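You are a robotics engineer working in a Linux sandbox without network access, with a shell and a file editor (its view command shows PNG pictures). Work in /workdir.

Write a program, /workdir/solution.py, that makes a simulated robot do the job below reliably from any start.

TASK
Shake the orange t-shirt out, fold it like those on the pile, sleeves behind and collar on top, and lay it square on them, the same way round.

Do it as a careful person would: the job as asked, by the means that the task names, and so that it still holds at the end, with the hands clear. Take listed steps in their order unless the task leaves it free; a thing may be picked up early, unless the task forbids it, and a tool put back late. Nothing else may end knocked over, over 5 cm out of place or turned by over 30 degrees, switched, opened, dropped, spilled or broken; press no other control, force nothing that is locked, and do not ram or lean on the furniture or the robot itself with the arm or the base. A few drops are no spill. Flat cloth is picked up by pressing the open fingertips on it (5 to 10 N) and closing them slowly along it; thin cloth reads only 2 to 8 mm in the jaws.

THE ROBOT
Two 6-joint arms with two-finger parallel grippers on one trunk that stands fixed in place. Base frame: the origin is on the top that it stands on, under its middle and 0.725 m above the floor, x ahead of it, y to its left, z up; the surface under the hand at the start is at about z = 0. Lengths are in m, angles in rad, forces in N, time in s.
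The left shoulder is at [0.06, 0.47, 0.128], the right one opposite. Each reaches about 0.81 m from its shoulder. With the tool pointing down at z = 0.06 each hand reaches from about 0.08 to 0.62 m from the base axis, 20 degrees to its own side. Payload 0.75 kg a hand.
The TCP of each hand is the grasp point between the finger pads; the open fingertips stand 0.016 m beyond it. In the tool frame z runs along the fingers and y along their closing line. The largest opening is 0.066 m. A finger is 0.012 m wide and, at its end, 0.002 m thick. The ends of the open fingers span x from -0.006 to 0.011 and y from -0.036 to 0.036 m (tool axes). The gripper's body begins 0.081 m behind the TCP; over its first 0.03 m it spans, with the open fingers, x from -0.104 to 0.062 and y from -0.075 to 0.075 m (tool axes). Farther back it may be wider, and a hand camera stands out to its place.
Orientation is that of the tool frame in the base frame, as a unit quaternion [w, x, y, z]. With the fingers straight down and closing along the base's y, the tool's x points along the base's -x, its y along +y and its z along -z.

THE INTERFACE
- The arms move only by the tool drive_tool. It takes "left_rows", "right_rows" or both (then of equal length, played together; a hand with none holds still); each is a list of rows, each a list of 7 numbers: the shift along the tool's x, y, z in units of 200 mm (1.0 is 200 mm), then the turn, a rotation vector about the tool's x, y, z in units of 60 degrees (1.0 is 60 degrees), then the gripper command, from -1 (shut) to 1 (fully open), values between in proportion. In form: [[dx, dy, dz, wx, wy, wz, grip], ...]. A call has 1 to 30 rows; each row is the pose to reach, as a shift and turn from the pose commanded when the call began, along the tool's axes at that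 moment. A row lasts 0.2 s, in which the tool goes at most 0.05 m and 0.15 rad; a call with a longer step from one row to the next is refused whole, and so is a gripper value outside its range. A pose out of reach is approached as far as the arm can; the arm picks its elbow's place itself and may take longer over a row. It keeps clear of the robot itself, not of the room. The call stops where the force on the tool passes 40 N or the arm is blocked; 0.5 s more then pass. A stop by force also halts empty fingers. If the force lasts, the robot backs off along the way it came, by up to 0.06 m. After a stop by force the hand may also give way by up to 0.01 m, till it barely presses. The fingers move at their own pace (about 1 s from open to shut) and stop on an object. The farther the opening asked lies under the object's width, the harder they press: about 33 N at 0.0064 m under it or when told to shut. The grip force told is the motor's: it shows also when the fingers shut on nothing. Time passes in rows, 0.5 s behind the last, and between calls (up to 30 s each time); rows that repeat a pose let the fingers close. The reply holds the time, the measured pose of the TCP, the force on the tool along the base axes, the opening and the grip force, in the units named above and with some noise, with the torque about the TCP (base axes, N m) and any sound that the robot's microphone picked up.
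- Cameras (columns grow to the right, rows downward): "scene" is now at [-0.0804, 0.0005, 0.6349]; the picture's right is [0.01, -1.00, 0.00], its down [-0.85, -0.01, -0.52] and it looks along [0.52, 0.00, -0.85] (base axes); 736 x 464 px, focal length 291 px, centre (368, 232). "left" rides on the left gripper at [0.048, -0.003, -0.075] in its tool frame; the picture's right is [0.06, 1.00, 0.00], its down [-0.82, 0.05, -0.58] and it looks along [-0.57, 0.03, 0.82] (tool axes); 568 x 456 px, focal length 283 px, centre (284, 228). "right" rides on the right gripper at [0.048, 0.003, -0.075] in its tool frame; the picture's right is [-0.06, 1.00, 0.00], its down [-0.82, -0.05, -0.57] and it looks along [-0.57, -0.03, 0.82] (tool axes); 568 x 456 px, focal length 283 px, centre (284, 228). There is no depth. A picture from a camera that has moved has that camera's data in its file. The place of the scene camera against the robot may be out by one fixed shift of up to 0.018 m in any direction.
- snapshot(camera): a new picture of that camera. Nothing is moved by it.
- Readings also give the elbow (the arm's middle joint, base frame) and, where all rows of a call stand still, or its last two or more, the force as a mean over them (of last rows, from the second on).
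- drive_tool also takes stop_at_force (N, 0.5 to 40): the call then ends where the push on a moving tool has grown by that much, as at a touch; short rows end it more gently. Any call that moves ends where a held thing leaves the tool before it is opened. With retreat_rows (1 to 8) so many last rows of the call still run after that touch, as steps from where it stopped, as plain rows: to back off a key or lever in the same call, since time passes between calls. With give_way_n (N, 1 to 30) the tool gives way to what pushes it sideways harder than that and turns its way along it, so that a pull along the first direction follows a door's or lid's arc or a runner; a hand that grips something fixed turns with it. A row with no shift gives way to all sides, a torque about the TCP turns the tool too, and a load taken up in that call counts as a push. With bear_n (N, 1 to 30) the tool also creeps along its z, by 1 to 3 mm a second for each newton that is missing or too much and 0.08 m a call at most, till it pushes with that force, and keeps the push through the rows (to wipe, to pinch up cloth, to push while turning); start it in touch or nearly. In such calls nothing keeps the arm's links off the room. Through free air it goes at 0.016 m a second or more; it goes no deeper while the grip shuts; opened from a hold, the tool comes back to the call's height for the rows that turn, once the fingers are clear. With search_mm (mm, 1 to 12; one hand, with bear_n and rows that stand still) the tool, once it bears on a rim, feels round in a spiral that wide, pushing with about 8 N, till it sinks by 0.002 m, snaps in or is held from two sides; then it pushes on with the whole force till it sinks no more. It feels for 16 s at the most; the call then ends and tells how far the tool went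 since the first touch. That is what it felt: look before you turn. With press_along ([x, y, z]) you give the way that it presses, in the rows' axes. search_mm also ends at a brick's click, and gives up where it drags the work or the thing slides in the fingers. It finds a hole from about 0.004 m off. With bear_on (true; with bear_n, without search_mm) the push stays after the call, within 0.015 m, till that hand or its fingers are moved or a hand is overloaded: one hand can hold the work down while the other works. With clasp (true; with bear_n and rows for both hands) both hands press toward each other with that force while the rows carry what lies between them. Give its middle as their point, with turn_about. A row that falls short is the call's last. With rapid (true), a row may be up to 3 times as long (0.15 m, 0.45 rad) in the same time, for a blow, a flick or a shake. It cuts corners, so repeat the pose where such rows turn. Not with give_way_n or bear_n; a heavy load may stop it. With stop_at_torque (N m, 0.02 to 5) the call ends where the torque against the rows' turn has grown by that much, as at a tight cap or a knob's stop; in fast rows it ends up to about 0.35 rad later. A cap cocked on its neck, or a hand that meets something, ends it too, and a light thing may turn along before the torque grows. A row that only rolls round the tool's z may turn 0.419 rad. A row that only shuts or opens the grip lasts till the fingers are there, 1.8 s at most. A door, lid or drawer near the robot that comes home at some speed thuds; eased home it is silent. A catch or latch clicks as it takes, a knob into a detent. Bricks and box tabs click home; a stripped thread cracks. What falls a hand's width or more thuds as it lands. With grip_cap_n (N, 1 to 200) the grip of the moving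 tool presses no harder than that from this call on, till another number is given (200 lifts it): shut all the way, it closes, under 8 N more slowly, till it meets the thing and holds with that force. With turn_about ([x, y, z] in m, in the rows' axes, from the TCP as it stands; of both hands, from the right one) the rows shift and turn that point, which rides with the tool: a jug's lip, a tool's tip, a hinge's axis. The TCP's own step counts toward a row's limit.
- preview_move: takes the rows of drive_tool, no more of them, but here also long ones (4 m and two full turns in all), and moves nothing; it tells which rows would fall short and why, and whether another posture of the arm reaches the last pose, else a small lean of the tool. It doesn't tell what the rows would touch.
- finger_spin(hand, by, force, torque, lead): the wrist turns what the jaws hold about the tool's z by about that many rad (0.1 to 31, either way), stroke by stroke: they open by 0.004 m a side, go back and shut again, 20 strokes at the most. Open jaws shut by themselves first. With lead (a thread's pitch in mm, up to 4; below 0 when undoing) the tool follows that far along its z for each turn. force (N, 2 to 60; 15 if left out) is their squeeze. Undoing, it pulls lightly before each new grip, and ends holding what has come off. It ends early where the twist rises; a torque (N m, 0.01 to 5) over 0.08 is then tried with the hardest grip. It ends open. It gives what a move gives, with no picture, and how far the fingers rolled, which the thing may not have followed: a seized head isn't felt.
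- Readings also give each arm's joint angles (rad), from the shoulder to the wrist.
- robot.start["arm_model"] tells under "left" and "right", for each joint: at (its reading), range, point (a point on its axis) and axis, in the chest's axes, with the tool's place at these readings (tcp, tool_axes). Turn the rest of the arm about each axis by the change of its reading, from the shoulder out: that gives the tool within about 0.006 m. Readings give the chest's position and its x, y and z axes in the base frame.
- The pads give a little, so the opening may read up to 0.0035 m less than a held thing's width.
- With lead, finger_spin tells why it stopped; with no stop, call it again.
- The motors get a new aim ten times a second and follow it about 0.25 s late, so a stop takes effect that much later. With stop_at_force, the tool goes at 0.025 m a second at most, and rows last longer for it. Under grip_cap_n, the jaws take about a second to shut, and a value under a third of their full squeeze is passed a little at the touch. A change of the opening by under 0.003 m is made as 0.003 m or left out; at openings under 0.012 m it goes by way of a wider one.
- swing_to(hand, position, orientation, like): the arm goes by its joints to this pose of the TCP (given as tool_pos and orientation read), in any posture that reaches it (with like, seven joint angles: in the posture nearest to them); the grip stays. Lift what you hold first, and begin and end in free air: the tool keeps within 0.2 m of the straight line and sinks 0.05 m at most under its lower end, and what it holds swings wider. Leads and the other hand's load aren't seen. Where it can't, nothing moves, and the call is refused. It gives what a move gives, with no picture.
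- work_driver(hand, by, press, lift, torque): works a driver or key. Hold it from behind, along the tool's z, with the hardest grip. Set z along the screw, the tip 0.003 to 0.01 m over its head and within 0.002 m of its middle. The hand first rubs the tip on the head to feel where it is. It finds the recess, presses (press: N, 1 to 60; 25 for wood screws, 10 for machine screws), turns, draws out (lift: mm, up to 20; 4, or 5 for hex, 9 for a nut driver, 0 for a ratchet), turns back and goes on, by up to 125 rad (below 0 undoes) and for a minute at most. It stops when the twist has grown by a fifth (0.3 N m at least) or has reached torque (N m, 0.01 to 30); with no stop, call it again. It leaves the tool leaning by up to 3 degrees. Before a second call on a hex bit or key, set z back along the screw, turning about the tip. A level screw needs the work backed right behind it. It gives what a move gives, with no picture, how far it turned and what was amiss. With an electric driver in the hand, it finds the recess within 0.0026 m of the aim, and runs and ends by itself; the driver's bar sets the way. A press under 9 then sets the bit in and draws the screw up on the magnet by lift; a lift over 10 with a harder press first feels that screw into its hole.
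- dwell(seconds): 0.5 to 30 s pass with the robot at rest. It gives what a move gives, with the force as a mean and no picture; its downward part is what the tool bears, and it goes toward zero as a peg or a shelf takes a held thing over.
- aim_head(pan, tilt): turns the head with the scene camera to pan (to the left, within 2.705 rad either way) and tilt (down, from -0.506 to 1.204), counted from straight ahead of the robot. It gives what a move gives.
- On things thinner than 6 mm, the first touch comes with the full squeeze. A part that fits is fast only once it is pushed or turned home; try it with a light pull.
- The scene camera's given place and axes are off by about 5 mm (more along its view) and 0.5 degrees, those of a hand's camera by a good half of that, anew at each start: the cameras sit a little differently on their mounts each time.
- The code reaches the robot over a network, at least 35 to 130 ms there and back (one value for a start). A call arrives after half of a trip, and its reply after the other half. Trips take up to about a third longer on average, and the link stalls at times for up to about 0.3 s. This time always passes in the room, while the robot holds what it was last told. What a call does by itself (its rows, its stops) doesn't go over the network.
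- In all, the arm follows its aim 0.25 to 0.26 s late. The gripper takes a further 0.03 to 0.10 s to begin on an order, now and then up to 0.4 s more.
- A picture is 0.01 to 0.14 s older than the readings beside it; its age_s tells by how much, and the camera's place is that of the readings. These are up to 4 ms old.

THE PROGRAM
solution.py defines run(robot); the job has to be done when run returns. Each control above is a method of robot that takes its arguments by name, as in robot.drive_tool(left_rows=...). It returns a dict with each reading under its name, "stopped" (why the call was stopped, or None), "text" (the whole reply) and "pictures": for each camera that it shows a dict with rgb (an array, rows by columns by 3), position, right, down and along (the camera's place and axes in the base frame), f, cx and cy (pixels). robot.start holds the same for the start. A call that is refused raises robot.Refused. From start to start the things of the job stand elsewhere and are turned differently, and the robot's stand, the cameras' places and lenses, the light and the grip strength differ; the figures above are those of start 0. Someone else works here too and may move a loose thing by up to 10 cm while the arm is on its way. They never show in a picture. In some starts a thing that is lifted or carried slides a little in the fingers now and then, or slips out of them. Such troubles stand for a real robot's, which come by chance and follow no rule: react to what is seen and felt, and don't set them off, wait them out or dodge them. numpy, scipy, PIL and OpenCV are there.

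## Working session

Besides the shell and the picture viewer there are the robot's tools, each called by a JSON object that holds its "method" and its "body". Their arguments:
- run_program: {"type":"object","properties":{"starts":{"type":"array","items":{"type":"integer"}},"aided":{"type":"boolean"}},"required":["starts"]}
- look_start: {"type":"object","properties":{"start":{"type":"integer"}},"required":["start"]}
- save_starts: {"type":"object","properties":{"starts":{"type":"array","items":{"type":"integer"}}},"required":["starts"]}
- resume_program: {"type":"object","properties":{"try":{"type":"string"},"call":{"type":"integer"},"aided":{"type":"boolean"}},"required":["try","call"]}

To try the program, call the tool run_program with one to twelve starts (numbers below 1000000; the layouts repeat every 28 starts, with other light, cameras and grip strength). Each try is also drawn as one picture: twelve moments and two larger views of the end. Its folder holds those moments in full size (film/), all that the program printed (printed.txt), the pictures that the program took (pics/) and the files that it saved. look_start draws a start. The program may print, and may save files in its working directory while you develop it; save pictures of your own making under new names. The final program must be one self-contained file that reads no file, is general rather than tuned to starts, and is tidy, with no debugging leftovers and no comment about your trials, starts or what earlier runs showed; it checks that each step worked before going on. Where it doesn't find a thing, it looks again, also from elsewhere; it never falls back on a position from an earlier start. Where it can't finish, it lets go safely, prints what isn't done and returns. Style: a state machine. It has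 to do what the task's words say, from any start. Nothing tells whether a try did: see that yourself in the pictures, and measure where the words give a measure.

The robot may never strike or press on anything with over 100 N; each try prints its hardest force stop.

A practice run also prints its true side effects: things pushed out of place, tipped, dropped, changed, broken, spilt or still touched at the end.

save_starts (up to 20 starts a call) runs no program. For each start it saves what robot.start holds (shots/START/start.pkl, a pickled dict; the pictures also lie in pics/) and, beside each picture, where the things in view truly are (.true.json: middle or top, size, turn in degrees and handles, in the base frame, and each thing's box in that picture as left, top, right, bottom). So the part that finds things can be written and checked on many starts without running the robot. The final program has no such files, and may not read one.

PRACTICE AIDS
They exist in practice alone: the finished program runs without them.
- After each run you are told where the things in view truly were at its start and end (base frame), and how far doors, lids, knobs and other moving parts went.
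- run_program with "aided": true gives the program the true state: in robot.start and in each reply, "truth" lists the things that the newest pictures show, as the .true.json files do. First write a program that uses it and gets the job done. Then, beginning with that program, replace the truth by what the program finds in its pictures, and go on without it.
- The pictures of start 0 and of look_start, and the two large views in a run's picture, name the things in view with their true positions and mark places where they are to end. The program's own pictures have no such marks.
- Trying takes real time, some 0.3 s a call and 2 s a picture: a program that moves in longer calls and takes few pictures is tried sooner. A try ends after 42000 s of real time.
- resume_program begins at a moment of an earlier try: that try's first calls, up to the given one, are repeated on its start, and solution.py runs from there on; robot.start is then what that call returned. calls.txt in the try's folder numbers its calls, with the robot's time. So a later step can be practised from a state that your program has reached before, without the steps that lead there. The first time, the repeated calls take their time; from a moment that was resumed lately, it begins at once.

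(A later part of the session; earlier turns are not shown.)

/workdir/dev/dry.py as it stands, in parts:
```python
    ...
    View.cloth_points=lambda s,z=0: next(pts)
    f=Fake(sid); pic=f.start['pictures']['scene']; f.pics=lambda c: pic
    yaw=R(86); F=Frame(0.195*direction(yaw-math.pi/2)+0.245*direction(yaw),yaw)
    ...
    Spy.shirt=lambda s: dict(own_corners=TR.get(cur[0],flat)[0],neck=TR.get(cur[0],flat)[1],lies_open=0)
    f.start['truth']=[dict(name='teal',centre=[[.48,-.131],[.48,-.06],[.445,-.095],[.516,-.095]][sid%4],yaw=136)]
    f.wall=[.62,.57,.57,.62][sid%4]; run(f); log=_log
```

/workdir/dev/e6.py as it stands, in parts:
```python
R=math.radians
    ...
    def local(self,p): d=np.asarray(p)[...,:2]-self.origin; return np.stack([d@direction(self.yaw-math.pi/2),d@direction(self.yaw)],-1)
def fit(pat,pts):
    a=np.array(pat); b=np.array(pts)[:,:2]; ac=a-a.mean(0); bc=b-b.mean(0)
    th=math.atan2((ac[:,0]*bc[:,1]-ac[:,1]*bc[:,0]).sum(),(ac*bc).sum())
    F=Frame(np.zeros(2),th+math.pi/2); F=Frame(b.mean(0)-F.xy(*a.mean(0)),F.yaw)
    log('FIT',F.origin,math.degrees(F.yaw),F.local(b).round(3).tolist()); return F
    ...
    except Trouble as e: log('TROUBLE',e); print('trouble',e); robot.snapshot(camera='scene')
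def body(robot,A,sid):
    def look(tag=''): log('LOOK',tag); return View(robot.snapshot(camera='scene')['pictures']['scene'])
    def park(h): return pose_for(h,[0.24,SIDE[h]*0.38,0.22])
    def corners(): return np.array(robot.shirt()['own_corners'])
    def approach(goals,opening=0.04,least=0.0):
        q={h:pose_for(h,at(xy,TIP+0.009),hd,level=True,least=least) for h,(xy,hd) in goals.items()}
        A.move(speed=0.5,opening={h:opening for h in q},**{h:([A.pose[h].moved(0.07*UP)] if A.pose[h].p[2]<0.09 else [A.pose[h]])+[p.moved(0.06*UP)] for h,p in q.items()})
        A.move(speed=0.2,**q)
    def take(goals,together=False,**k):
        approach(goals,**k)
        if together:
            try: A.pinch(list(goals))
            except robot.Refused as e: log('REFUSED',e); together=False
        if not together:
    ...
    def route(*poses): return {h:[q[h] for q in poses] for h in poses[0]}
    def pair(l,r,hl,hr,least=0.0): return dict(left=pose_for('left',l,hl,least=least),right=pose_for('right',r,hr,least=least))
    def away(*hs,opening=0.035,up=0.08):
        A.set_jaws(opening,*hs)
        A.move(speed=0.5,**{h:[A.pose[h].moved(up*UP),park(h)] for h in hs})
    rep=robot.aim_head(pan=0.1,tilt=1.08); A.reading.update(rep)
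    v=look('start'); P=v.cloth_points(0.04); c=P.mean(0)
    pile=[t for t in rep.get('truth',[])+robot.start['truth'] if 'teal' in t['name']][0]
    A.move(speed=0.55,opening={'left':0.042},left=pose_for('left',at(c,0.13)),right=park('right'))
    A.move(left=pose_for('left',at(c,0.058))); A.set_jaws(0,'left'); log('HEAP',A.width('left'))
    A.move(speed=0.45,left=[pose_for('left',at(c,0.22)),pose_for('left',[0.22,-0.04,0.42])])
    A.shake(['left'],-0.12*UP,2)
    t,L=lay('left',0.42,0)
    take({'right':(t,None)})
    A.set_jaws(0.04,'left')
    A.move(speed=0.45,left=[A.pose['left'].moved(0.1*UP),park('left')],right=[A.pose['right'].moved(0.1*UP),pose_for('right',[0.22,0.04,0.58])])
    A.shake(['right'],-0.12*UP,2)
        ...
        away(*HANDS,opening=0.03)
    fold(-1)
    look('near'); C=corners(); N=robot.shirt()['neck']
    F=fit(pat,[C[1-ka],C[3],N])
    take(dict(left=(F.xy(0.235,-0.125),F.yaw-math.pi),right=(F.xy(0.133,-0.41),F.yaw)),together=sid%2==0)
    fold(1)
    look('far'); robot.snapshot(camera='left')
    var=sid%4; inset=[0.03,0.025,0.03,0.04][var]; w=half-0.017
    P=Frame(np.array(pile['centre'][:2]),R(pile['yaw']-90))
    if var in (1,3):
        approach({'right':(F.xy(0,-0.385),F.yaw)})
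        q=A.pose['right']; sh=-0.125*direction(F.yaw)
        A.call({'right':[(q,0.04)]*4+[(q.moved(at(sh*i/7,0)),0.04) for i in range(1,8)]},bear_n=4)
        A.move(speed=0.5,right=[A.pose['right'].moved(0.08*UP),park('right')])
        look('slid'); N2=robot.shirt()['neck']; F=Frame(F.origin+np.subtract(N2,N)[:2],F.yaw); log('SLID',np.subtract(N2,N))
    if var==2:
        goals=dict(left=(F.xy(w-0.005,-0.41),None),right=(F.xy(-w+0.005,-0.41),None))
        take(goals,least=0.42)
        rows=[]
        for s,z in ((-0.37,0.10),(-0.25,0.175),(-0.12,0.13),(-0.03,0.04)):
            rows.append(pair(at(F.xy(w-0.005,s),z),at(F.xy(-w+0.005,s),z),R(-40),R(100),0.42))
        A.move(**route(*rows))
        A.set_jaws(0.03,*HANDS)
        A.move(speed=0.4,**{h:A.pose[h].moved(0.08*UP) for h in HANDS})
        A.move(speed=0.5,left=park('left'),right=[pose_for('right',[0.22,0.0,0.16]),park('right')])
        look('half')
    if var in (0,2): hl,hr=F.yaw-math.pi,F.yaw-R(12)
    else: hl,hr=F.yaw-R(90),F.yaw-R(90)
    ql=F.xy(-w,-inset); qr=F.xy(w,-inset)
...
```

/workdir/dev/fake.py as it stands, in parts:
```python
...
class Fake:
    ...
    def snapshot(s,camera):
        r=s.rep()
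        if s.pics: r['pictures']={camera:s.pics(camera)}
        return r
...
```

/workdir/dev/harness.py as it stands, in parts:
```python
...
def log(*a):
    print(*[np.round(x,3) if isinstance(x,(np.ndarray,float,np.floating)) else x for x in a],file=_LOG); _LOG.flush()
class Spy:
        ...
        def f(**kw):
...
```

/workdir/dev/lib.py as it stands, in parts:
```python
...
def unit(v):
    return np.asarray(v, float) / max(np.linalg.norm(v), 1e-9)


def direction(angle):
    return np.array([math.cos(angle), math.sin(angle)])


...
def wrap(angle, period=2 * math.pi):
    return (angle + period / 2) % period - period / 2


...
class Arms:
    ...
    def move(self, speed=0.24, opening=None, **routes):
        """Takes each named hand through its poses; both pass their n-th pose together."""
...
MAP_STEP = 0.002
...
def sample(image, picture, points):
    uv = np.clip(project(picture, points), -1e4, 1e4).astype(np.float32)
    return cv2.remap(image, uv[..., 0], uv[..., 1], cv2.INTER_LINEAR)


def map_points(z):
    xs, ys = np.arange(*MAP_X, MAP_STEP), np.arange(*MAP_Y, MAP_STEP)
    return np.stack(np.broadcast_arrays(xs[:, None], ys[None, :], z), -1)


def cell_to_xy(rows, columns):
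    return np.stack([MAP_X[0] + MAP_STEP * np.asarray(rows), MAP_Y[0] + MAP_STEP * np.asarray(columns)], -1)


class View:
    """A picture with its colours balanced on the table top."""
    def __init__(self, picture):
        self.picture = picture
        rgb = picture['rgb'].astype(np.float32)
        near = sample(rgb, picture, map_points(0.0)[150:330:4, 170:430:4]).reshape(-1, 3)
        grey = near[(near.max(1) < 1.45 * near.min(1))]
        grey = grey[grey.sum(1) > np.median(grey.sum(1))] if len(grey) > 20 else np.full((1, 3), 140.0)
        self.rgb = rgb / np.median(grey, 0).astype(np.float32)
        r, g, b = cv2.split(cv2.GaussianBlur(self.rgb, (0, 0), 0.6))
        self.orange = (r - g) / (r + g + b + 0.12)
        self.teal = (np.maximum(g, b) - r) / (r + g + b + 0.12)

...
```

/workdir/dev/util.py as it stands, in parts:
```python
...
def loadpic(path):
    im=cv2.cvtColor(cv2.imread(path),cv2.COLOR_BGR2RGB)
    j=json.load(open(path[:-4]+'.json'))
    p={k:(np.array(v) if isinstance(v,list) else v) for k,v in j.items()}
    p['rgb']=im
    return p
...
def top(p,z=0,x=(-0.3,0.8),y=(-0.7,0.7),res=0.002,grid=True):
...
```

{"method": "run_program", "body": {"starts": [0,1,2,3,4,5,6,7,8,9,10,11], "aided": true}}

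```text
start 0: the program crashed; ended at 1 s after 2 calls; force stops 0; side effects: none; picture: runs/009_start0/film.png
truly, at the start (base frame, m): orange t-shirt middle [0.147, 0.124, 0.03], its own corners (two of the hem, then the upper outer ends) [[0.174, 0.148, 0.002], [0.219, 0.11, 0.002], [0.197, 0.145, 0.023], [0.129, 0.094, 0.001]], the middle of its top edge [0.184, 0.062, 0.003], 21% lying open
truly, at the end (base frame, m): orange t-shirt middle [0.147, 0.124, 0.03], its own corners (two of the hem, then the upper outer ends) [[0.174, 0.148, 0.002], [0.219, 0.11, 0.002], [0.197, 0.145, 0.023], [0.129, 0.094, 0.001]], the middle of its top edge [0.184, 0.062, 0.003], 21% lying open
Traceback (most recent call last):
  File "solution.py", line 287, in run
    try: body(robot,A,sid)
         ~~~~^^^^^^^^^^^^^
  File "solution.py", line 325, in body
    pile=[t for t in rep.get('truth',[])+robot.start['truth'] if 'teal' in t['name']][0]
         ~~~~~~~~~~~~~~~~~~~~~~~~~~~~~~~~~~~~~~~~~~~~~~~~~~~~~~~~~~~~~~~~~~~~~~~~~~~~^^^
IndexError: list index out of range

start 1: the program crashed; ended at 1 s after 2 calls; force stops 0; side effects: none; picture: runs/009_start1/film.png
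truly, at the start (base frame, m): orange t-shirt middle [0.129, 0.221, 0.03], its own corners (two of the hem, then the upper outer ends) [[0.161, 0.238, 0.002], [0.197, 0.191, 0.002], [0.182, 0.231, 0.023], [0.105, 0.196, 0.001]], the middle of its top edge [0.152, 0.152, 0.003], 21% lying open
truly, at the end (base frame, m): orange t-shirt middle [0.129, 0.221, 0.03], its own corners (two of the hem, then the upper outer ends) [[0.161, 0.238, 0.002], [0.197, 0.191, 0.002], [0.182, 0.231, 0.023], [0.105, 0.196, 0.001]], the middle of its top edge [0.152, 0.152, 0.003], 21% lying open
Traceback (most recent call last):
  File "solution.py", line 287, in run
    try: body(robot,A,sid)
         ~~~~^^^^^^^^^^^^^
  File "solution.py", line 325, in body
    pile=[t for t in rep.get('truth',[])+robot.start['truth'] if 'teal' in t['name']][0]
         ~~~~~~~~~~~~~~~~~~~~~~~~~~~~~~~~~~~~~~~~~~~~~~~~~~~~~~~~~~~~~~~~~~~~~~~~~~~~^^^
IndexError: list index out of range

start 2: the program crashed; ended at 2 s after 2 calls; force stops 0; side effects: none; picture: runs/009_start2/film.png
truly, at the start (base frame, m): orange t-shirt middle [0.116, 0.174, 0.03], its own corners (two of the hem, then the upper outer ends) [[0.144, 0.197, 0.002], [0.188, 0.158, 0.002], [0.166, 0.194, 0.023], [0.097, 0.145, 0.001]], the middle of its top edge [0.151, 0.112, 0.003], 21% lying open
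truly, at the end (base frame, m): orange t-shirt middle [0.116, 0.174, 0.03], its own corners (two of the hem, then the upper outer ends) [[0.144, 0.197, 0.002], [0.188, 0.158, 0.002], [0.166, 0.194, 0.023], [0.097, 0.145, 0.001]], the middle of its top edge [0.151, 0.112, 0.003], 21% lying open
Traceback (most recent call last):
  File "solution.py", line 287, in run
    try: body(robot,A,sid)
         ~~~~^^^^^^^^^^^^^
  File "solution.py", line 325, in body
    pile=[t for t in rep.get('truth',[])+robot.start['truth'] if 'teal' in t['name']][0]
         ~~~~~~~~~~~~~~~~~~~~~~~~~~~~~~~~~~~~~~~~~~~~~~~~~~~~~~~~~~~~~~~~~~~~~~~~~~~~^^^
IndexError: list index out of range

start 3: the program crashed; ended at 2 s after 2 calls; force stops 0; side effects: none; picture: runs/009_start3/film.png
truly, at the start (base frame, m): orange t-shirt middle [0.11, 0.153, 0.03], its own corners (two of the hem, then the upper outer ends) [[0.143, 0.17, 0.002], [0.178, 0.123, 0.002], [0.164, 0.162, 0.023], [0.087, 0.129, 0.001]], the middle of its top edge [0.132, 0.085, 0.003], 21% lying open
truly, at the end (base frame, m): orange t-shirt middle [0.11, 0.153, 0.03], its own corners (two of the hem, then the upper outer ends) [[0.143, 0.17, 0.002], [0.178, 0.123, 0.002], [0.164, 0.162, 0.023], [0.087, 0.129, 0.001]], the middle of its top edge [0.132, 0.085, 0.003], 21% lying open
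Traceback (most recent call last):
  File "solution.py", line 287, in run
    try: body(robot,A,sid)
         ~~~~^^^^^^^^^^^^^
  File "solution.py", line 325, in body
    pile=[t for t in rep.get('truth',[])+robot.start['truth'] if 'teal' in t['name']][0]
         ~~~~~~~~~~~~~~~~~~~~~~~~~~~~~~~~~~~~~~~~~~~~~~~~~~~~~~~~~~~~~~~~~~~~~~~~~~~~^^^
IndexError: list index out of range

start 4: the program crashed; ended at 1 s after 2 calls; force stops 0; side effects: none; picture: runs/009_start4/film.png
truly, at the start (base frame, m): orange t-shirt middle [0.207, 0.193, 0.03], its own corners (two of the hem, then the upper outer ends) [[0.237, 0.215, 0.002], [0.278, 0.173, 0.002], [0.259, 0.21, 0.023], [0.187, 0.165, 0.001]], the middle of its top edge [0.239, 0.129, 0.003], 21% lying open
truly, at the end (base frame, m): orange t-shirt middle [0.207, 0.193, 0.03], its own corners (two of the hem, then the upper outer ends) [[0.237, 0.215, 0.002], [0.278, 0.173, 0.002], [0.259, 0.21, 0.023], [0.187, 0.165, 0.001]], the middle of its top edge [0.239, 0.129, 0.003], 21% lying open
Traceback (most recent call last):
  File "solution.py", line 287, in run
    try: body(robot,A,sid)
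         ~~~~^^^^^^^^^^^^^
  File "solution.py", line 325, in body
    pile=[t for t in rep.get('truth',[])+robot.start['truth'] if 'teal' in t['name']][0]
         ~~~~~~~~~~~~~~~~~~~~~~~~~~~~~~~~~~~~~~~~~~~~~~~~~~~~~~~~~~~~~~~~~~~~~~~~~~~~^^^
IndexError: list index out of range

start 5: the program crashed; ended at 2 s after 2 calls; force stops 0; side effects: none; picture: runs/009_start5/film.png
truly, at the start (base frame, m): orange t-shirt middle [0.163, 0.157, 0.03], its own corners (two of the hem, then the upper outer ends) [[0.197, 0.17, 0.002], [0.227, 0.119, 0.002], [0.218, 0.16, 0.023], [0.137, 0.135, 0.001]], the middle of its top edge [0.178, 0.086, 0.003], 21% lying open
truly, at the end (base frame, m): orange t-shirt middle [0.163, 0.157, 0.03], its own corners (two of the hem, then the upper outer ends) [[0.197, 0.17, 0.002], [0.227, 0.119, 0.002], [0.218, 0.16, 0.023], [0.137, 0.135, 0.001]], the middle of its top edge [0.178, 0.086, 0.003], 21% lying open
Traceback (most recent call last):
  File "solution.py", line 287, in run
    try: body(robot,A,sid)
         ~~~~^^^^^^^^^^^^^
  File "solution.py", line 325, in body
    pile=[t for t in rep.get('truth',[])+robot.start['truth'] if 'teal' in t['name']][0]
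         ~~~~~~~~~~~~~~~~~~~~~~~~~~~~~~~~~~~~~~~~~~~~~~~~~~~~~~~~~~~~~~~~~~~~~~~~~~~~^^^
IndexError: list index out of range

start 6: the program crashed; ended at 1 s after 2 calls; force stops 0; side effects: none; picture: runs/009_start6/film.png
truly, at the start (base frame, m): orange t-shirt middle [0.111, 0.254, 0.03], its own corners (two of the hem, then the upper outer ends) [[0.145, 0.269, 0.002], [0.178, 0.22, 0.002], [0.166, 0.26, 0.023], [0.087, 0.231, 0.001]], the middle of its top edge [0.13, 0.184, 0.003], 21% lying open
truly, at the end (base frame, m): orange t-shirt middle [0.111, 0.254, 0.03], its own corners (two of the hem, then the upper outer ends) [[0.145, 0.269, 0.002], [0.178, 0.22, 0.002], [0.166, 0.26, 0.023], [0.087, 0.231, 0.001]], the middle of its top edge [0.13, 0.184, 0.003], 21% lying open
Traceback (most recent call last):
  File "solution.py", line 287, in run
    try: body(robot,A,sid)
         ~~~~^^^^^^^^^^^^^
  File "solution.py", line 325, in body
    pile=[t for t in rep.get('truth',[])+robot.start['truth'] if 'teal' in t['name']][0]
         ~~~~~~~~~~~~~~~~~~~~~~~~~~~~~~~~~~~~~~~~~~~~~~~~~~~~~~~~~~~~~~~~~~~~~~~~~~~~^^^
IndexError: list index out of range

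start 7: the program crashed; ended at 1 s after 2 calls; force stops 0; side effects: none; picture: runs/009_start7/film.png
truly, at the start (base frame, m): orange t-shirt middle [0.164, 0.262, 0.03], its own corners (two of the hem, then the upper outer ends) [[0.201, 0.265, 0.002], [0.215, 0.208, 0.002], [0.217, 0.249, 0.023], [0.133, 0.248, 0.001]], the middle of its top edge [0.158, 0.19, 0.003], 21% lying open
truly, at the end (base frame, m): orange t-shirt middle [0.164, 0.262, 0.03], its own corners (two of the hem, then the upper outer ends) [[0.201, 0.265, 0.002], [0.215, 0.208, 0.002], [0.217, 0.249, 0.023], [0.133, 0.248, 0.001]], the middle of its top edge [0.158, 0.19, 0.003], 21% lying open
Traceback (most recent call last):
  File "solution.py", line 287, in run
    try: body(robot,A,sid)
         ~~~~^^^^^^^^^^^^^
  File "solution.py", line 325, in body
    pile=[t for t in rep.get('truth',[])+robot.start['truth'] if 'teal' in t['name']][0]
         ~~~~~~~~~~~~~~~~~~~~~~~~~~~~~~~~~~~~~~~~~~~~~~~~~~~~~~~~~~~~~~~~~~~~~~~~~~~~^^^
IndexError: list index out of range

start 8: the program crashed; ended at 1 s after 2 calls; force stops 0; side effects: none; picture: runs/009_start8/film.png
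truly, at the start (base frame, m): orange t-shirt middle [0.129, 0.133, 0.03], its own corners (two of the hem, then the upper outer ends) [[0.165, 0.135, 0.002], [0.178, 0.077, 0.002], [0.181, 0.119, 0.023], [0.097, 0.12, 0.001]], the middle of its top edge [0.121, 0.061, 0.003], 21% lying open
truly, at the end (base frame, m): orange t-shirt middle [0.129, 0.133, 0.03], its own corners (two of the hem, then the upper outer ends) [[0.165, 0.135, 0.002], [0.178, 0.077, 0.002], [0.181, 0.119, 0.023], [0.097, 0.12, 0.001]], the middle of its top edge [0.121, 0.061, 0.003], 21% lying open
Traceback (most recent call last):
  File "solution.py", line 287, in run
    try: body(robot,A,sid)
         ~~~~^^^^^^^^^^^^^
  File "solution.py", line 325, in body
    pile=[t for t in rep.get('truth',[])+robot.start['truth'] if 'teal' in t['name']][0]
         ~~~~~~~~~~~~~~~~~~~~~~~~~~~~~~~~~~~~~~~~~~~~~~~~~~~~~~~~~~~~~~~~~~~~~~~~~~~~^^^
IndexError: list index out of range

start 9: the program crashed; ended at 2 s after 2 calls; force stops 0; side effects: none; picture: runs/009_start9/film.png
truly, at the start (base frame, m): orange t-shirt middle [0.126, 0.233, 0.03], its own corners (two of the hem, then the upper outer ends) [[0.163, 0.235, 0.002], [0.175, 0.178, 0.002], [0.179, 0.219, 0.023], [0.094, 0.221, 0.001]], the middle of its top edge [0.118, 0.162, 0.003], 21% lying open
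truly, at the end (base frame, m): orange t-shirt middle [0.126, 0.233, 0.03], its own corners (two of the hem, then the upper outer ends) [[0.163, 0.235, 0.002], [0.175, 0.178, 0.002], [0.179, 0.219, 0.023], [0.094, 0.221, 0.001]], the middle of its top edge [0.118, 0.162, 0.003], 21% lying open
Traceback (most recent call last):
  File "solution.py", line 287, in run
    try: body(robot,A,sid)
         ~~~~^^^^^^^^^^^^^
  File "solution.py", line 325, in body
    pile=[t for t in rep.get('truth',[])+robot.start['truth'] if 'teal' in t['name']][0]
         ~~~~~~~~~~~~~~~~~~~~~~~~~~~~~~~~~~~~~~~~~~~~~~~~~~~~~~~~~~~~~~~~~~~~~~~~~~~~^^^
IndexError: list index out of range

start 10: the program crashed; ended at 1 s after 2 calls; force stops 0; side effects: none; picture: runs/009_start10/film.png
truly, at the start (base frame, m): orange t-shirt middle [0.136, 0.215, 0.03], its own corners (two of the hem, then the upper outer ends) [[0.168, 0.232, 0.002], [0.203, 0.185, 0.002], [0.19, 0.225, 0.023], [0.112, 0.19, 0.001]], the middle of its top edge [0.158, 0.147, 0.003], 21% lying open
truly, at the end (base frame, m): orange t-shirt middle [0.136, 0.215, 0.03], its own corners (two of the hem, then the upper outer ends) [[0.168, 0.232, 0.002], [0.203, 0.185, 0.002], [0.19, 0.225, 0.023], [0.112, 0.19, 0.001]], the middle of its top edge [0.158, 0.147, 0.003], 21% lying open
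Traceback (most recent call last):
  File "solution.py", line 287, in run
    try: body(robot,A,sid)
         ~~~~^^^^^^^^^^^^^
  File "solution.py", line 325, in body
    pile=[t for t in rep.get('truth',[])+robot.start['truth'] if 'teal' in t['name']][0]
         ~~~~~~~~~~~~~~~~~~~~~~~~~~~~~~~~~~~~~~~~~~~~~~~~~~~~~~~~~~~~~~~~~~~~~~~~~~~~^^^
IndexError: list index out of range

start 11: the program crashed; ended at 2 s after 2 calls; force stops 0; side effects: none; picture: runs/009_start11/film.png
truly, at the start (base frame, m): orange t-shirt middle [0.133, 0.211, 0.03], its own corners (two of the hem, then the upper outer ends) [[0.163, 0.232, 0.002], [0.204, 0.19, 0.002], [0.185, 0.227, 0.023], [0.113, 0.184, 0.001]], the middle of its top edge [0.164, 0.146, 0.003], 21% lying open
truly, at the end (base frame, m): orange t-shirt middle [0.133, 0.211, 0.03], its own corners (two of the hem, then the upper outer ends) [[0.163, 0.232, 0.002], [0.204, 0.19, 0.002], [0.185, 0.227, 0.023], [0.113, 0.184, 0.001]], the middle of its top edge [0.164, 0.146, 0.003], 21% lying open
Traceback (most recent call last):
  File "solution.py", line 287, in run
    try: body(robot,A,sid)
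         ~~~~^^^^^^^^^^^^^
  File "solution.py", line 325, in body
    pile=[t for t in rep.get('truth',[])+robot.start['truth'] if 'teal' in t['name']][0]
         ~~~~~~~~~~~~~~~~~~~~~~~~~~~~~~~~~~~~~~~~~~~~~~~~~~~~~~~~~~~~~~~~~~~~~~~~~~~~^^^
IndexError: list index out of range
```

```bash
cd /workdir/dev; cat > t6.py <<'E'
from util import *
import glob
fs=[f'../runs/009_start{s}/pics/002_scene.png' for s in range(12)]+sorted(glob.glob('../shots/*/pics/*scene.png'))
print(len(fs))
def norm(im): g=im.astype('f4').mean(2); return g/np.percentile(g,90)
out=[]
for box,res in ((((-0.08,0.08),(-0.08,0.08)),0.0004),(((-0.06,0.2),(0.33,0.59)),0.00065),(((-0.06,0.2),(-0.59,-0.33)),0.00065)):
    ims=[norm(top(loadpic(f),0.0,*box,res,False))[:400,:400] for f in fs]
    # align to the mean, keep mean shift zero
    ref=ims[0]; 
    for it in range(3):
        sh=[]
        for im in ims:
            g=lambda a: cv2.Laplacian(cv2.GaussianBlur(np.clip(a,0,1),(0,0),3),-1)
            m=cv2.matchTemplate(g(im),g(ref)[60:-60,60:-60],cv2.TM_CCOEFF_NORMED); _,_,_,l=cv2.minMaxLoc(m); sh.append(np.array(l)-60.)
        sh=np.array(sh); mid=np.median(sh,0)*.5+.5*sh.mean(0); print(box,(sh.std(0)*res).round(4))
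        ref=np.median([cv2.warpAffine(im,np.float32([[1,0,-(s-mid)[0]],[0,1,-(s-mid)[1]]]),(400,400),borderMode=cv2.BORDER_REPLICATE) for im,s in zip(ims,sh)],0).astype('f4')
    o=cv2.cvtColor(np.clip(ref*230,0,255).astype('u1'),cv2.COLOR_GRAY2BGR); o=cv2.resize(o,None,fx=1.5,fy=1.5)
    for g in np.arange(-.6,.6,.02):
        r=int((box[0][1]-g)/res*1.5); c=int((box[1][1]-g)/res*1.5)
        cv2.line(o,(0,r),(600,r),(0,200,255),1); cv2.line(o,(c,0),(c,600),(0,200,255),1)
        cv2.putText(o,f'{g:.2f}',(2,r),0,.4,(0,0,255),1); cv2.putText(o,f'{g:.2f}',(c,12),0,.4,(0,0,255),1)
    out.append(o)
cv2.imwrite('o.png',np.hstack(out))
E
python3 t6.py
```

```text
40
((-0.08, 0.08), (-0.08, 0.08)) [0.0066 0.0068]
((-0.08, 0.08), (-0.08, 0.08)) [0.0065 0.0069]
((-0.08, 0.08), (-0.08, 0.08)) [0.0065 0.0069]
((-0.06, 0.2), (0.33, 0.59)) [0.0059 0.0065]
((-0.06, 0.2), (0.33, 0.59)) [0.0059 0.0065]
((-0.06, 0.2), (0.33, 0.59)) [0.0059 0.0065]
((-0.06, 0.2), (-0.59, -0.33)) [0.0159 0.0124]
((-0.06, 0.2), (-0.59, -0.33)) [0. 0.]
((-0.06, 0.2), (-0.59, -0.33)) [0. 0.]/workdir/dev/t6.py:5: RuntimeWarning: divide by zero encountered in divide
  def norm(im): g=im.astype('f4').mean(2); return g/np.percentile(g,90)
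/workdir/dev/t6.py:5: RuntimeWarning: invalid value encountered in divide
  def norm(im): g=im.astype('f4').mean(2); return g/np.percentile(g,90)
/workdir/dev/t6.py:18: RuntimeWarning: invalid value encountered in cast
  o=cv2.cvtColor(np.clip(ref*230,0,255).astype('u1'),cv2.COLOR_GRAY2BGR); o=cv2.resize(o,None,fx=1.5,fy=1.5)
```

View /workdir/dev/o.png

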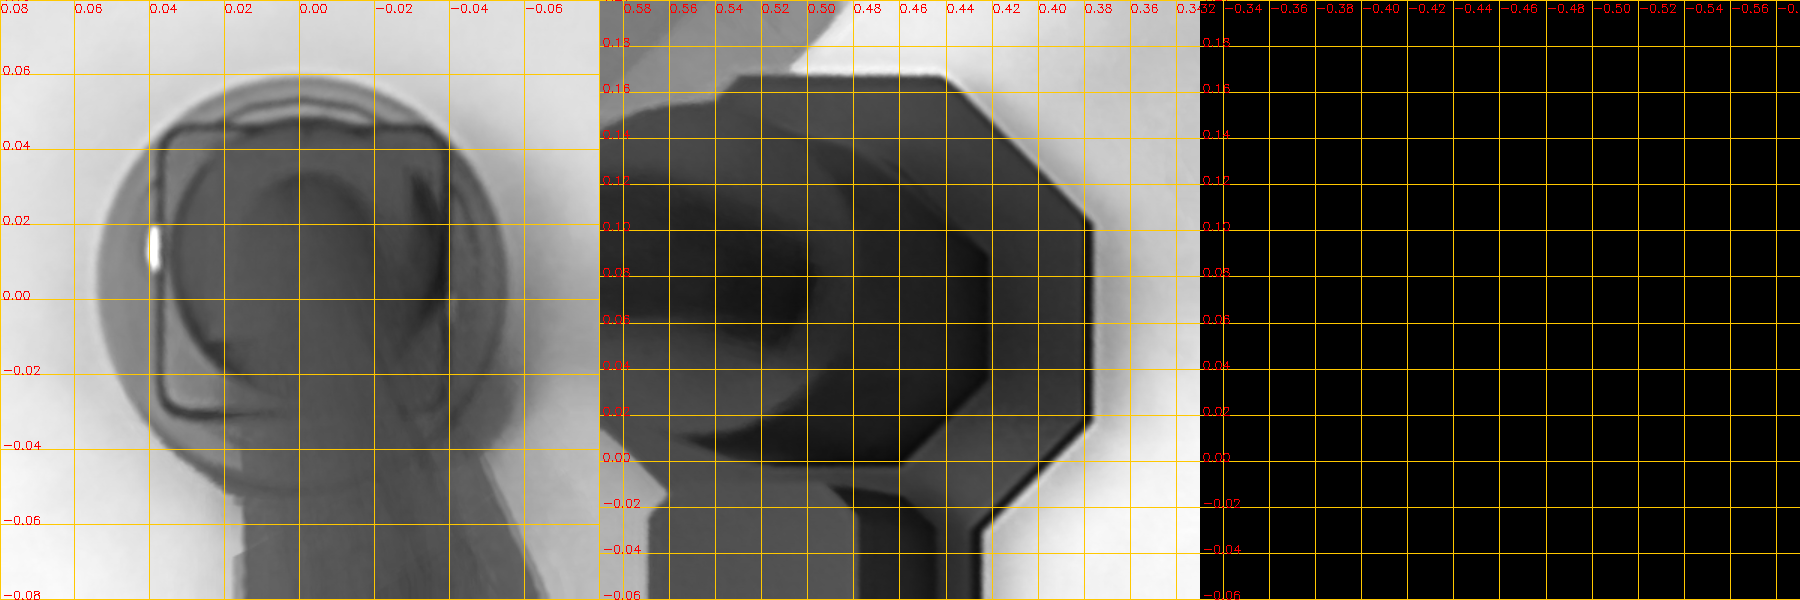

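```bash
cd /workdir/dev; cat > see.py <<'E'


class Frame(namedtuple('Frame', 'origin yaw')):
    """Axes on the table: s runs along yaw, t to the right of it."""

    def axes(self):
        return np.array([direction(self.yaw - math.pi / 2), direction(self.yaw)])

    def xy(self, *ts):
        return self.origin + np.asarray(ts[0] if len(ts) == 1 else ts, float) @ self.axes()

    def local(self, xy):
        return (np.asarray(xy)[..., :2] - self.origin) @ self.axes().T


def along_line(corners, step):
    """Points and left-hand normals along a polygonal line."""
    points, normals = [], []
    for a, b in zip(np.asarray(corners, float), np.asarray(corners, float)[1:]):
        n = max(1, round(np.linalg.norm(b - a) / step))
        points += [a + (b - a) * (i + 0.5) / n for i in range(n)]
        normals += [unit([a[1] - b[1], b[0] - a[0]])] * n
    return np.array(points), np.array(normals)


FOOT_EDGE = np.array([(0.168, 0.48), (0.168, 0.441), (0.103, 0.376), (0.016, 0.376), (-0.028, 0.422)])
POST_EDGE = [np.array([0.004, 0.0]) + 0.0545 * direction(a) for a in np.radians(np.arange(130, -131, -10))]


def camera_error(picture):
    """The shift of the scene camera that puts the robot's own feet and post where they belong."""
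    lines = [along_line(line, 0.008) for line in (FOOT_EDGE, FOOT_EDGE[::-1] * [1, -1], POST_EDGE)]
    points, normals = (np.vstack(part) for part in zip(*lines))
    shade = np.log(cv2.GaussianBlur(picture['rgb'].astype(np.float32).mean(2), (0, 0), 0.6) + 10)
    best = np.zeros(3)
    for span, step in ((0.027, 0.003), (0.004, 0.001)):
        steps = np.arange(-span, span + 1e-6, step)
        shifts = best + np.stack(np.meshgrid(steps, steps, steps), -1).reshape(-1, 3)
        outer, inner = (sample(shade, picture, np.pad(points + k * normals, ((0, 0), (0, 1))) - shifts[:, None])
                        for k in (0.003, -0.003))
        score = np.tanh((outer - inner) / 0.6).mean(1) - 40 * shifts[:, 2] ** 2
        best = shifts[np.argmax(score)]
    return best


PILE_HEIGHT = 0.042
Pile = namedtuple('Pile', 'frame width length')


def find_pile(view):
    """The top shirt of the pile, its frame pointing away from the collar; None if it is not seen whole."""
    mask = (sample(view.teal, view.picture, map_points(0.75 * PILE_HEIGHT)) > 0.09).astype(np.uint8)
    mask = cv2.morphologyEx(mask, cv2.MORPH_OPEN, np.ones((5, 5), np.uint8))
    for contour in cv2.findContours(mask, cv2.RETR_EXTERNAL, cv2.CHAIN_APPROX_NONE)[0]:
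        if not 0.03 < cv2.contourArea(contour) * MAP_STEP ** 2 < 0.06:
            continue
        edge = cell_to_xy(contour[:, 0, 1], contour[:, 0, 0])

        def box(yaw):
            return np.percentile(Frame(np.zeros(2), yaw).local(edge), [5, 95], axis=0)

        yaw = min(np.radians(np.arange(0, 90, 0.5)), key=lambda a: np.prod(np.diff(box(a), axis=0)))
        if np.diff(np.diff(box(yaw), axis=0)[0]) < 0:
            yaw += math.pi / 2
        low, high = box(yaw)
        frame = Frame(Frame(np.zeros(2), yaw).xy((low + high) / 2), yaw)
        t, s = frame.local(edge).T
        middle = abs(t) < 0.02
        if s[middle & (s > 0)].mean() < -s[middle & (s < 0)].mean():
            frame = Frame(frame.origin, wrap(yaw + math.pi))
        return Pile(frame, *(high - low))
    return None
E
python3 - <<'E'
s=open('lib.py').read()
s=s.replace("self.teal = (np.maximum(g, b) - r) / (r + g + b + 0.12)","self.teal = (g - r) / (r + g + b + 0.12)")
open('lib.py','w').write(s)
E
cat > t7.py <<'E'
from util import *
import time
exec(open('lib.py').read()+open('see.py').read())
E=[]
for s in range(12):
    p=loadpic(f'../runs/009_start{s}/pics/002_scene.png')
    rec=pickle.load(open(f'../runs/008_start{s}/rec.pkl','rb'))
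    T=[t for r in rec for t in r[3].get('truth',[]) if 'teal' in t['name']][0]
    t0=time.time(); e=camera_error(p); dt=time.time()-t0
    a=find_pile(View(p)); p['position']=p['position']+e; b=find_pile(View(p))
    print(s,e.round(3),round(dt,2),(a.frame.origin-T['centre'][:2]).round(3),(b.frame.origin-T['centre'][:2]).round(3),round(math.degrees(b.frame.yaw),1),T['yaw'],round(b.width,3),round(b.length,3))
print(T,[ (i,r[0]) for i,r in enumerate(rec) if any('teal' in t['name'] for t in r[3].get('truth',[]))][:3])
E
python3 t7.py
```

```text
0 [ 0.007 -0.002  0.001] 0.12 [ 0.001 -0.002] [ 0.008 -0.003] 45.0 136.0 0.195 0.219
1 [-0.001 -0.003 -0.001] 0.08 [0.012 0.001] [ 0.01  -0.002] 43.5 136.0 0.194 0.221
2 [0.004 0.006 0.002] 0.08 [ 0.    -0.003] [0.007 0.002] 45.0 136.0 0.195 0.218
3 [ 0.01   0.003 -0.   ] 0.1 [-0.001 -0.002] [0.01 0.  ] 43.5 136.0 0.196 0.22
4 [-0.001 -0.001 -0.008] 0.09 [0.016 0.005] [0.007 0.005] 44.0 136.0 0.196 0.219
5 [ 0.004 -0.     0.004] 0.08 [-0.003 -0.003] [ 0.004 -0.003] 44.0 136.0 0.191 0.217
6 [-0.    -0.012  0.005] 0.07 [0.004 0.014] [0.008 0.001] 45.0 136.0 0.193 0.219
7 [ 0.006 -0.005 -0.001] 0.08 [-0.001  0.007] [0.004 0.002] 43.5 136.0 0.193 0.218
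8 [-0.    -0.001  0.006] 0.08 [ 0.001 -0.002] [ 0.006 -0.004] 43.5 136.0 0.195 0.218
9 [ 0.003  0.006 -0.002] 0.08 [ 0.009 -0.009] [ 0.009 -0.002] 45.0 136.0 0.198 0.219
10 [-0.003 -0.001 -0.002] 0.07 [0.012 0.001] [ 0.008 -0.   ] 42.5 136.0 0.195 0.221
11 [-0.001 -0.006  0.005] 0.08 [0.003 0.007] [0.007 0.001] 44.5 136.0 0.192 0.22
{'name': 'folded teal t-shirt', 'centre': [0.48, -0.06, 0.031], 'size': [0.189, 0.229, 0.021], 'yaw': 136.0, 'tilt': 0, 'foot_top_z': [0.021, 0.042]} [(2, 'drive_tool'), (3, 'drive_tool'), (4, 'drive_tool')]
```

```bash
cd /workdir/dev; sed -i 's/map_points(0.75 \* PILE_HEIGHT)/map_points(0.9 * PILE_HEIGHT)/' see.py; python3 - <<'E'
s=open('e6.py').read()
a=s.index("class Frame"); b=s.index("def fit(")
s=s[:a]+s[b:]
s=s.replace("return View(robot.snapshot(camera='scene')['pictures']['scene'])","return view(robot.snapshot(camera='scene')['pictures']['scene'])")
s=s.replace("def body(robot,A,sid):\n","def body(robot,A,sid):\n    err=[]\n    def view(p):\n        if not err: err.append(camera_error(p)); log('CAM',err[0])\n        return View(dict(p,position=p['position']+err[0]))\n")
a=s.index("    pile=[t for"); b=s.index("    A.move(speed=0.55,opening")
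s=s[:a]+"    P0=find_pile(v).frame\n"+s[b:]
s=s.replace("P=Frame(np.array(pile['centre'][:2]),R(pile['yaw']-90))","P=Frame(P0.xy(0,-0.003),P0.yaw+R(1))")
s=s.replace("R(-40),R(100),0.42))","R(-80),R(135),0.42 if s<-0.2 else 0.15))")
open('e6.py','w').write(s)
s=open('dry.py').read()
s=s.replace("pic=f.start['pictures']['scene']","pic=__import__('util').loadpic(f'/workdir/runs/009_start{sid}/pics/002_scene.png')").replace("    f.start['truth']=","    #")
open('dry.py','w').write(s)
E
(cat lib.py see.py harness.py ids.py e6.py) > ../solution.py; python3 dry.py 2 6 1 3 0| grep -v "call \(3\|15\|43\) " | grep "call\|end\|==\|rror"
```

```text
===== 2
  call 63 {'hands': 0.014} {'left': [0.24, -0.18, 0.09], 'right': [0.12, -0.17, 0.09]}
  call 64 {'hands': 0.014} {'left': [0.24, -0.18, 0.03], 'right': [0.12, -0.17, 0.03]}
  call 65 {'hands': 0.014} {'left': [0.24, -0.18, 0.02]}
  call 66 {'hands': 0.017} {'right': [0.12, -0.17, 0.02]}
  call 67 {'hands': -0.02} {'left': [0.27, 0.2, 0.04], 'right': [0.15, 0.21, 0.04]}
  call 68 {'hands': -0.013} {'left': [0.27, 0.2, 0.04], 'right': [0.15, 0.21, 0.04]}
  call 69 {'right reach': 0.01, 'hands': -0.013} {'left': [0.27, 0.2, 0.12], 'right': [0.15, 0.21, 0.12]}
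  call 70 {'hands': 0.012} {'left': [0.24, 0.38, 0.22], 'right': [0.24, -0.38, 0.22]}
  call 79 {'right wall': 0.012} {'left': [0.51, 0.0, 0.27], 'right': [0.61, -0.09, 0.27]}
  call 81 {'right wall': 0.008} {'left': [0.37, -0.14, 0.09], 'right': [0.47, -0.23, 0.09]}
  call 83 {'right wall': 0.009} {'left': [0.37, -0.14, 0.09], 'right': [0.47, -0.23, 0.09]}
  call 84 {'left reach': 0.005, 'right wall': 0.009} {'left': [0.24, 0.38, 0.22], 'right': [0.24, -0.38, 0.22]}
       end 118
===== 6
  call 63 {'hands': 0.014} {'left': [0.24, -0.18, 0.09], 'right': [0.12, -0.17, 0.09]}
  call 64 {'hands': 0.014} {'left': [0.24, -0.18, 0.03], 'right': [0.12, -0.17, 0.03]}
  call 65 {'hands': 0.014} {'left': [0.24, -0.18, 0.02]}
  call 66 {'hands': 0.017} {'right': [0.12, -0.17, 0.02]}
  call 67 {'hands': -0.02} {'left': [0.27, 0.2, 0.04], 'right': [0.15, 0.21, 0.04]}
  call 68 {'hands': -0.013} {'left': [0.27, 0.2, 0.04], 'right': [0.15, 0.21, 0.04]}
  call 69 {'right reach': 0.01, 'hands': -0.013} {'left': [0.27, 0.2, 0.12], 'right': [0.15, 0.21, 0.12]}
  call 70 {'hands': 0.012} {'left': [0.24, 0.38, 0.22], 'right': [0.24, -0.38, 0.22]}
       end 117
===== 1
  call 69 {'hands': 0.023} {'left': [0.12, 0.09, 0.09], 'right': [0.28, 0.08, 0.09]}
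  call 70 {'hands': 0.023} {'left': [0.12, 0.09, 0.03], 'right': [0.28, 0.08, 0.03]}
  call 71 {'hands': 0.023} {'left': [0.12, 0.09, 0.02]}
  call 72 {'hands': 0.023} {'right': [0.28, 0.08, 0.02]}
  call 74 {'hands': 0.023, 'right wall': 0.014} {'left': [0.35, -0.09, 0.48], 'right': [0.46, -0.2, 0.48]}
  call 76 {'right wall': 0.013} {'left': [0.5, 0.07, 0.26], 'right': [0.61, -0.04, 0.26]}
  call 78 {'right wall': 0.009} {'left': [0.37, -0.07, 0.09], 'right': [0.48, -0.18, 0.09]}
  call 80 {'right wall': 0.009} {'left': [0.37, -0.07, 0.09], 'right': [0.48, -0.18, 0.09]}
  call 81 {'right wall': 0.009} {'left': [0.24, 0.38, 0.22], 'right': [0.24, -0.38, 0.22]}
       end 112
===== 3
  call 69 {'hands': 0.004} {'left': [0.13, 0.07, 0.09], 'right': [0.27, 0.06, 0.09]}
  call 70 {'hands': 0.004} {'left': [0.13, 0.07, 0.03], 'right': [0.27, 0.06, 0.03]}
  call 71 {'hands': 0.004} {'left': [0.13, 0.07, 0.02]}
  call 72 {'hands': 0.005} {'right': [0.27, 0.06, 0.02]}
  call 74 {'hands': 0.005, 'left reach': 0.003} {'left': [0.36, -0.16, 0.47], 'right': [0.45, -0.26, 0.47]}
  call 81 {'left reach': 0.006} {'left': [0.24, 0.38, 0.22], 'right': [0.24, -0.38, 0.22]}
       end 113
===== 0
  call 70 {'left reach': 0.003} {'left': [0.35, -0.16, 0.48], 'right': [0.46, -0.27, 0.48]}
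  call 77 {'left reach': 0.004} {'left': [0.24, 0.38, 0.22], 'right': [0.24, -0.38, 0.22]}
       end 104
```

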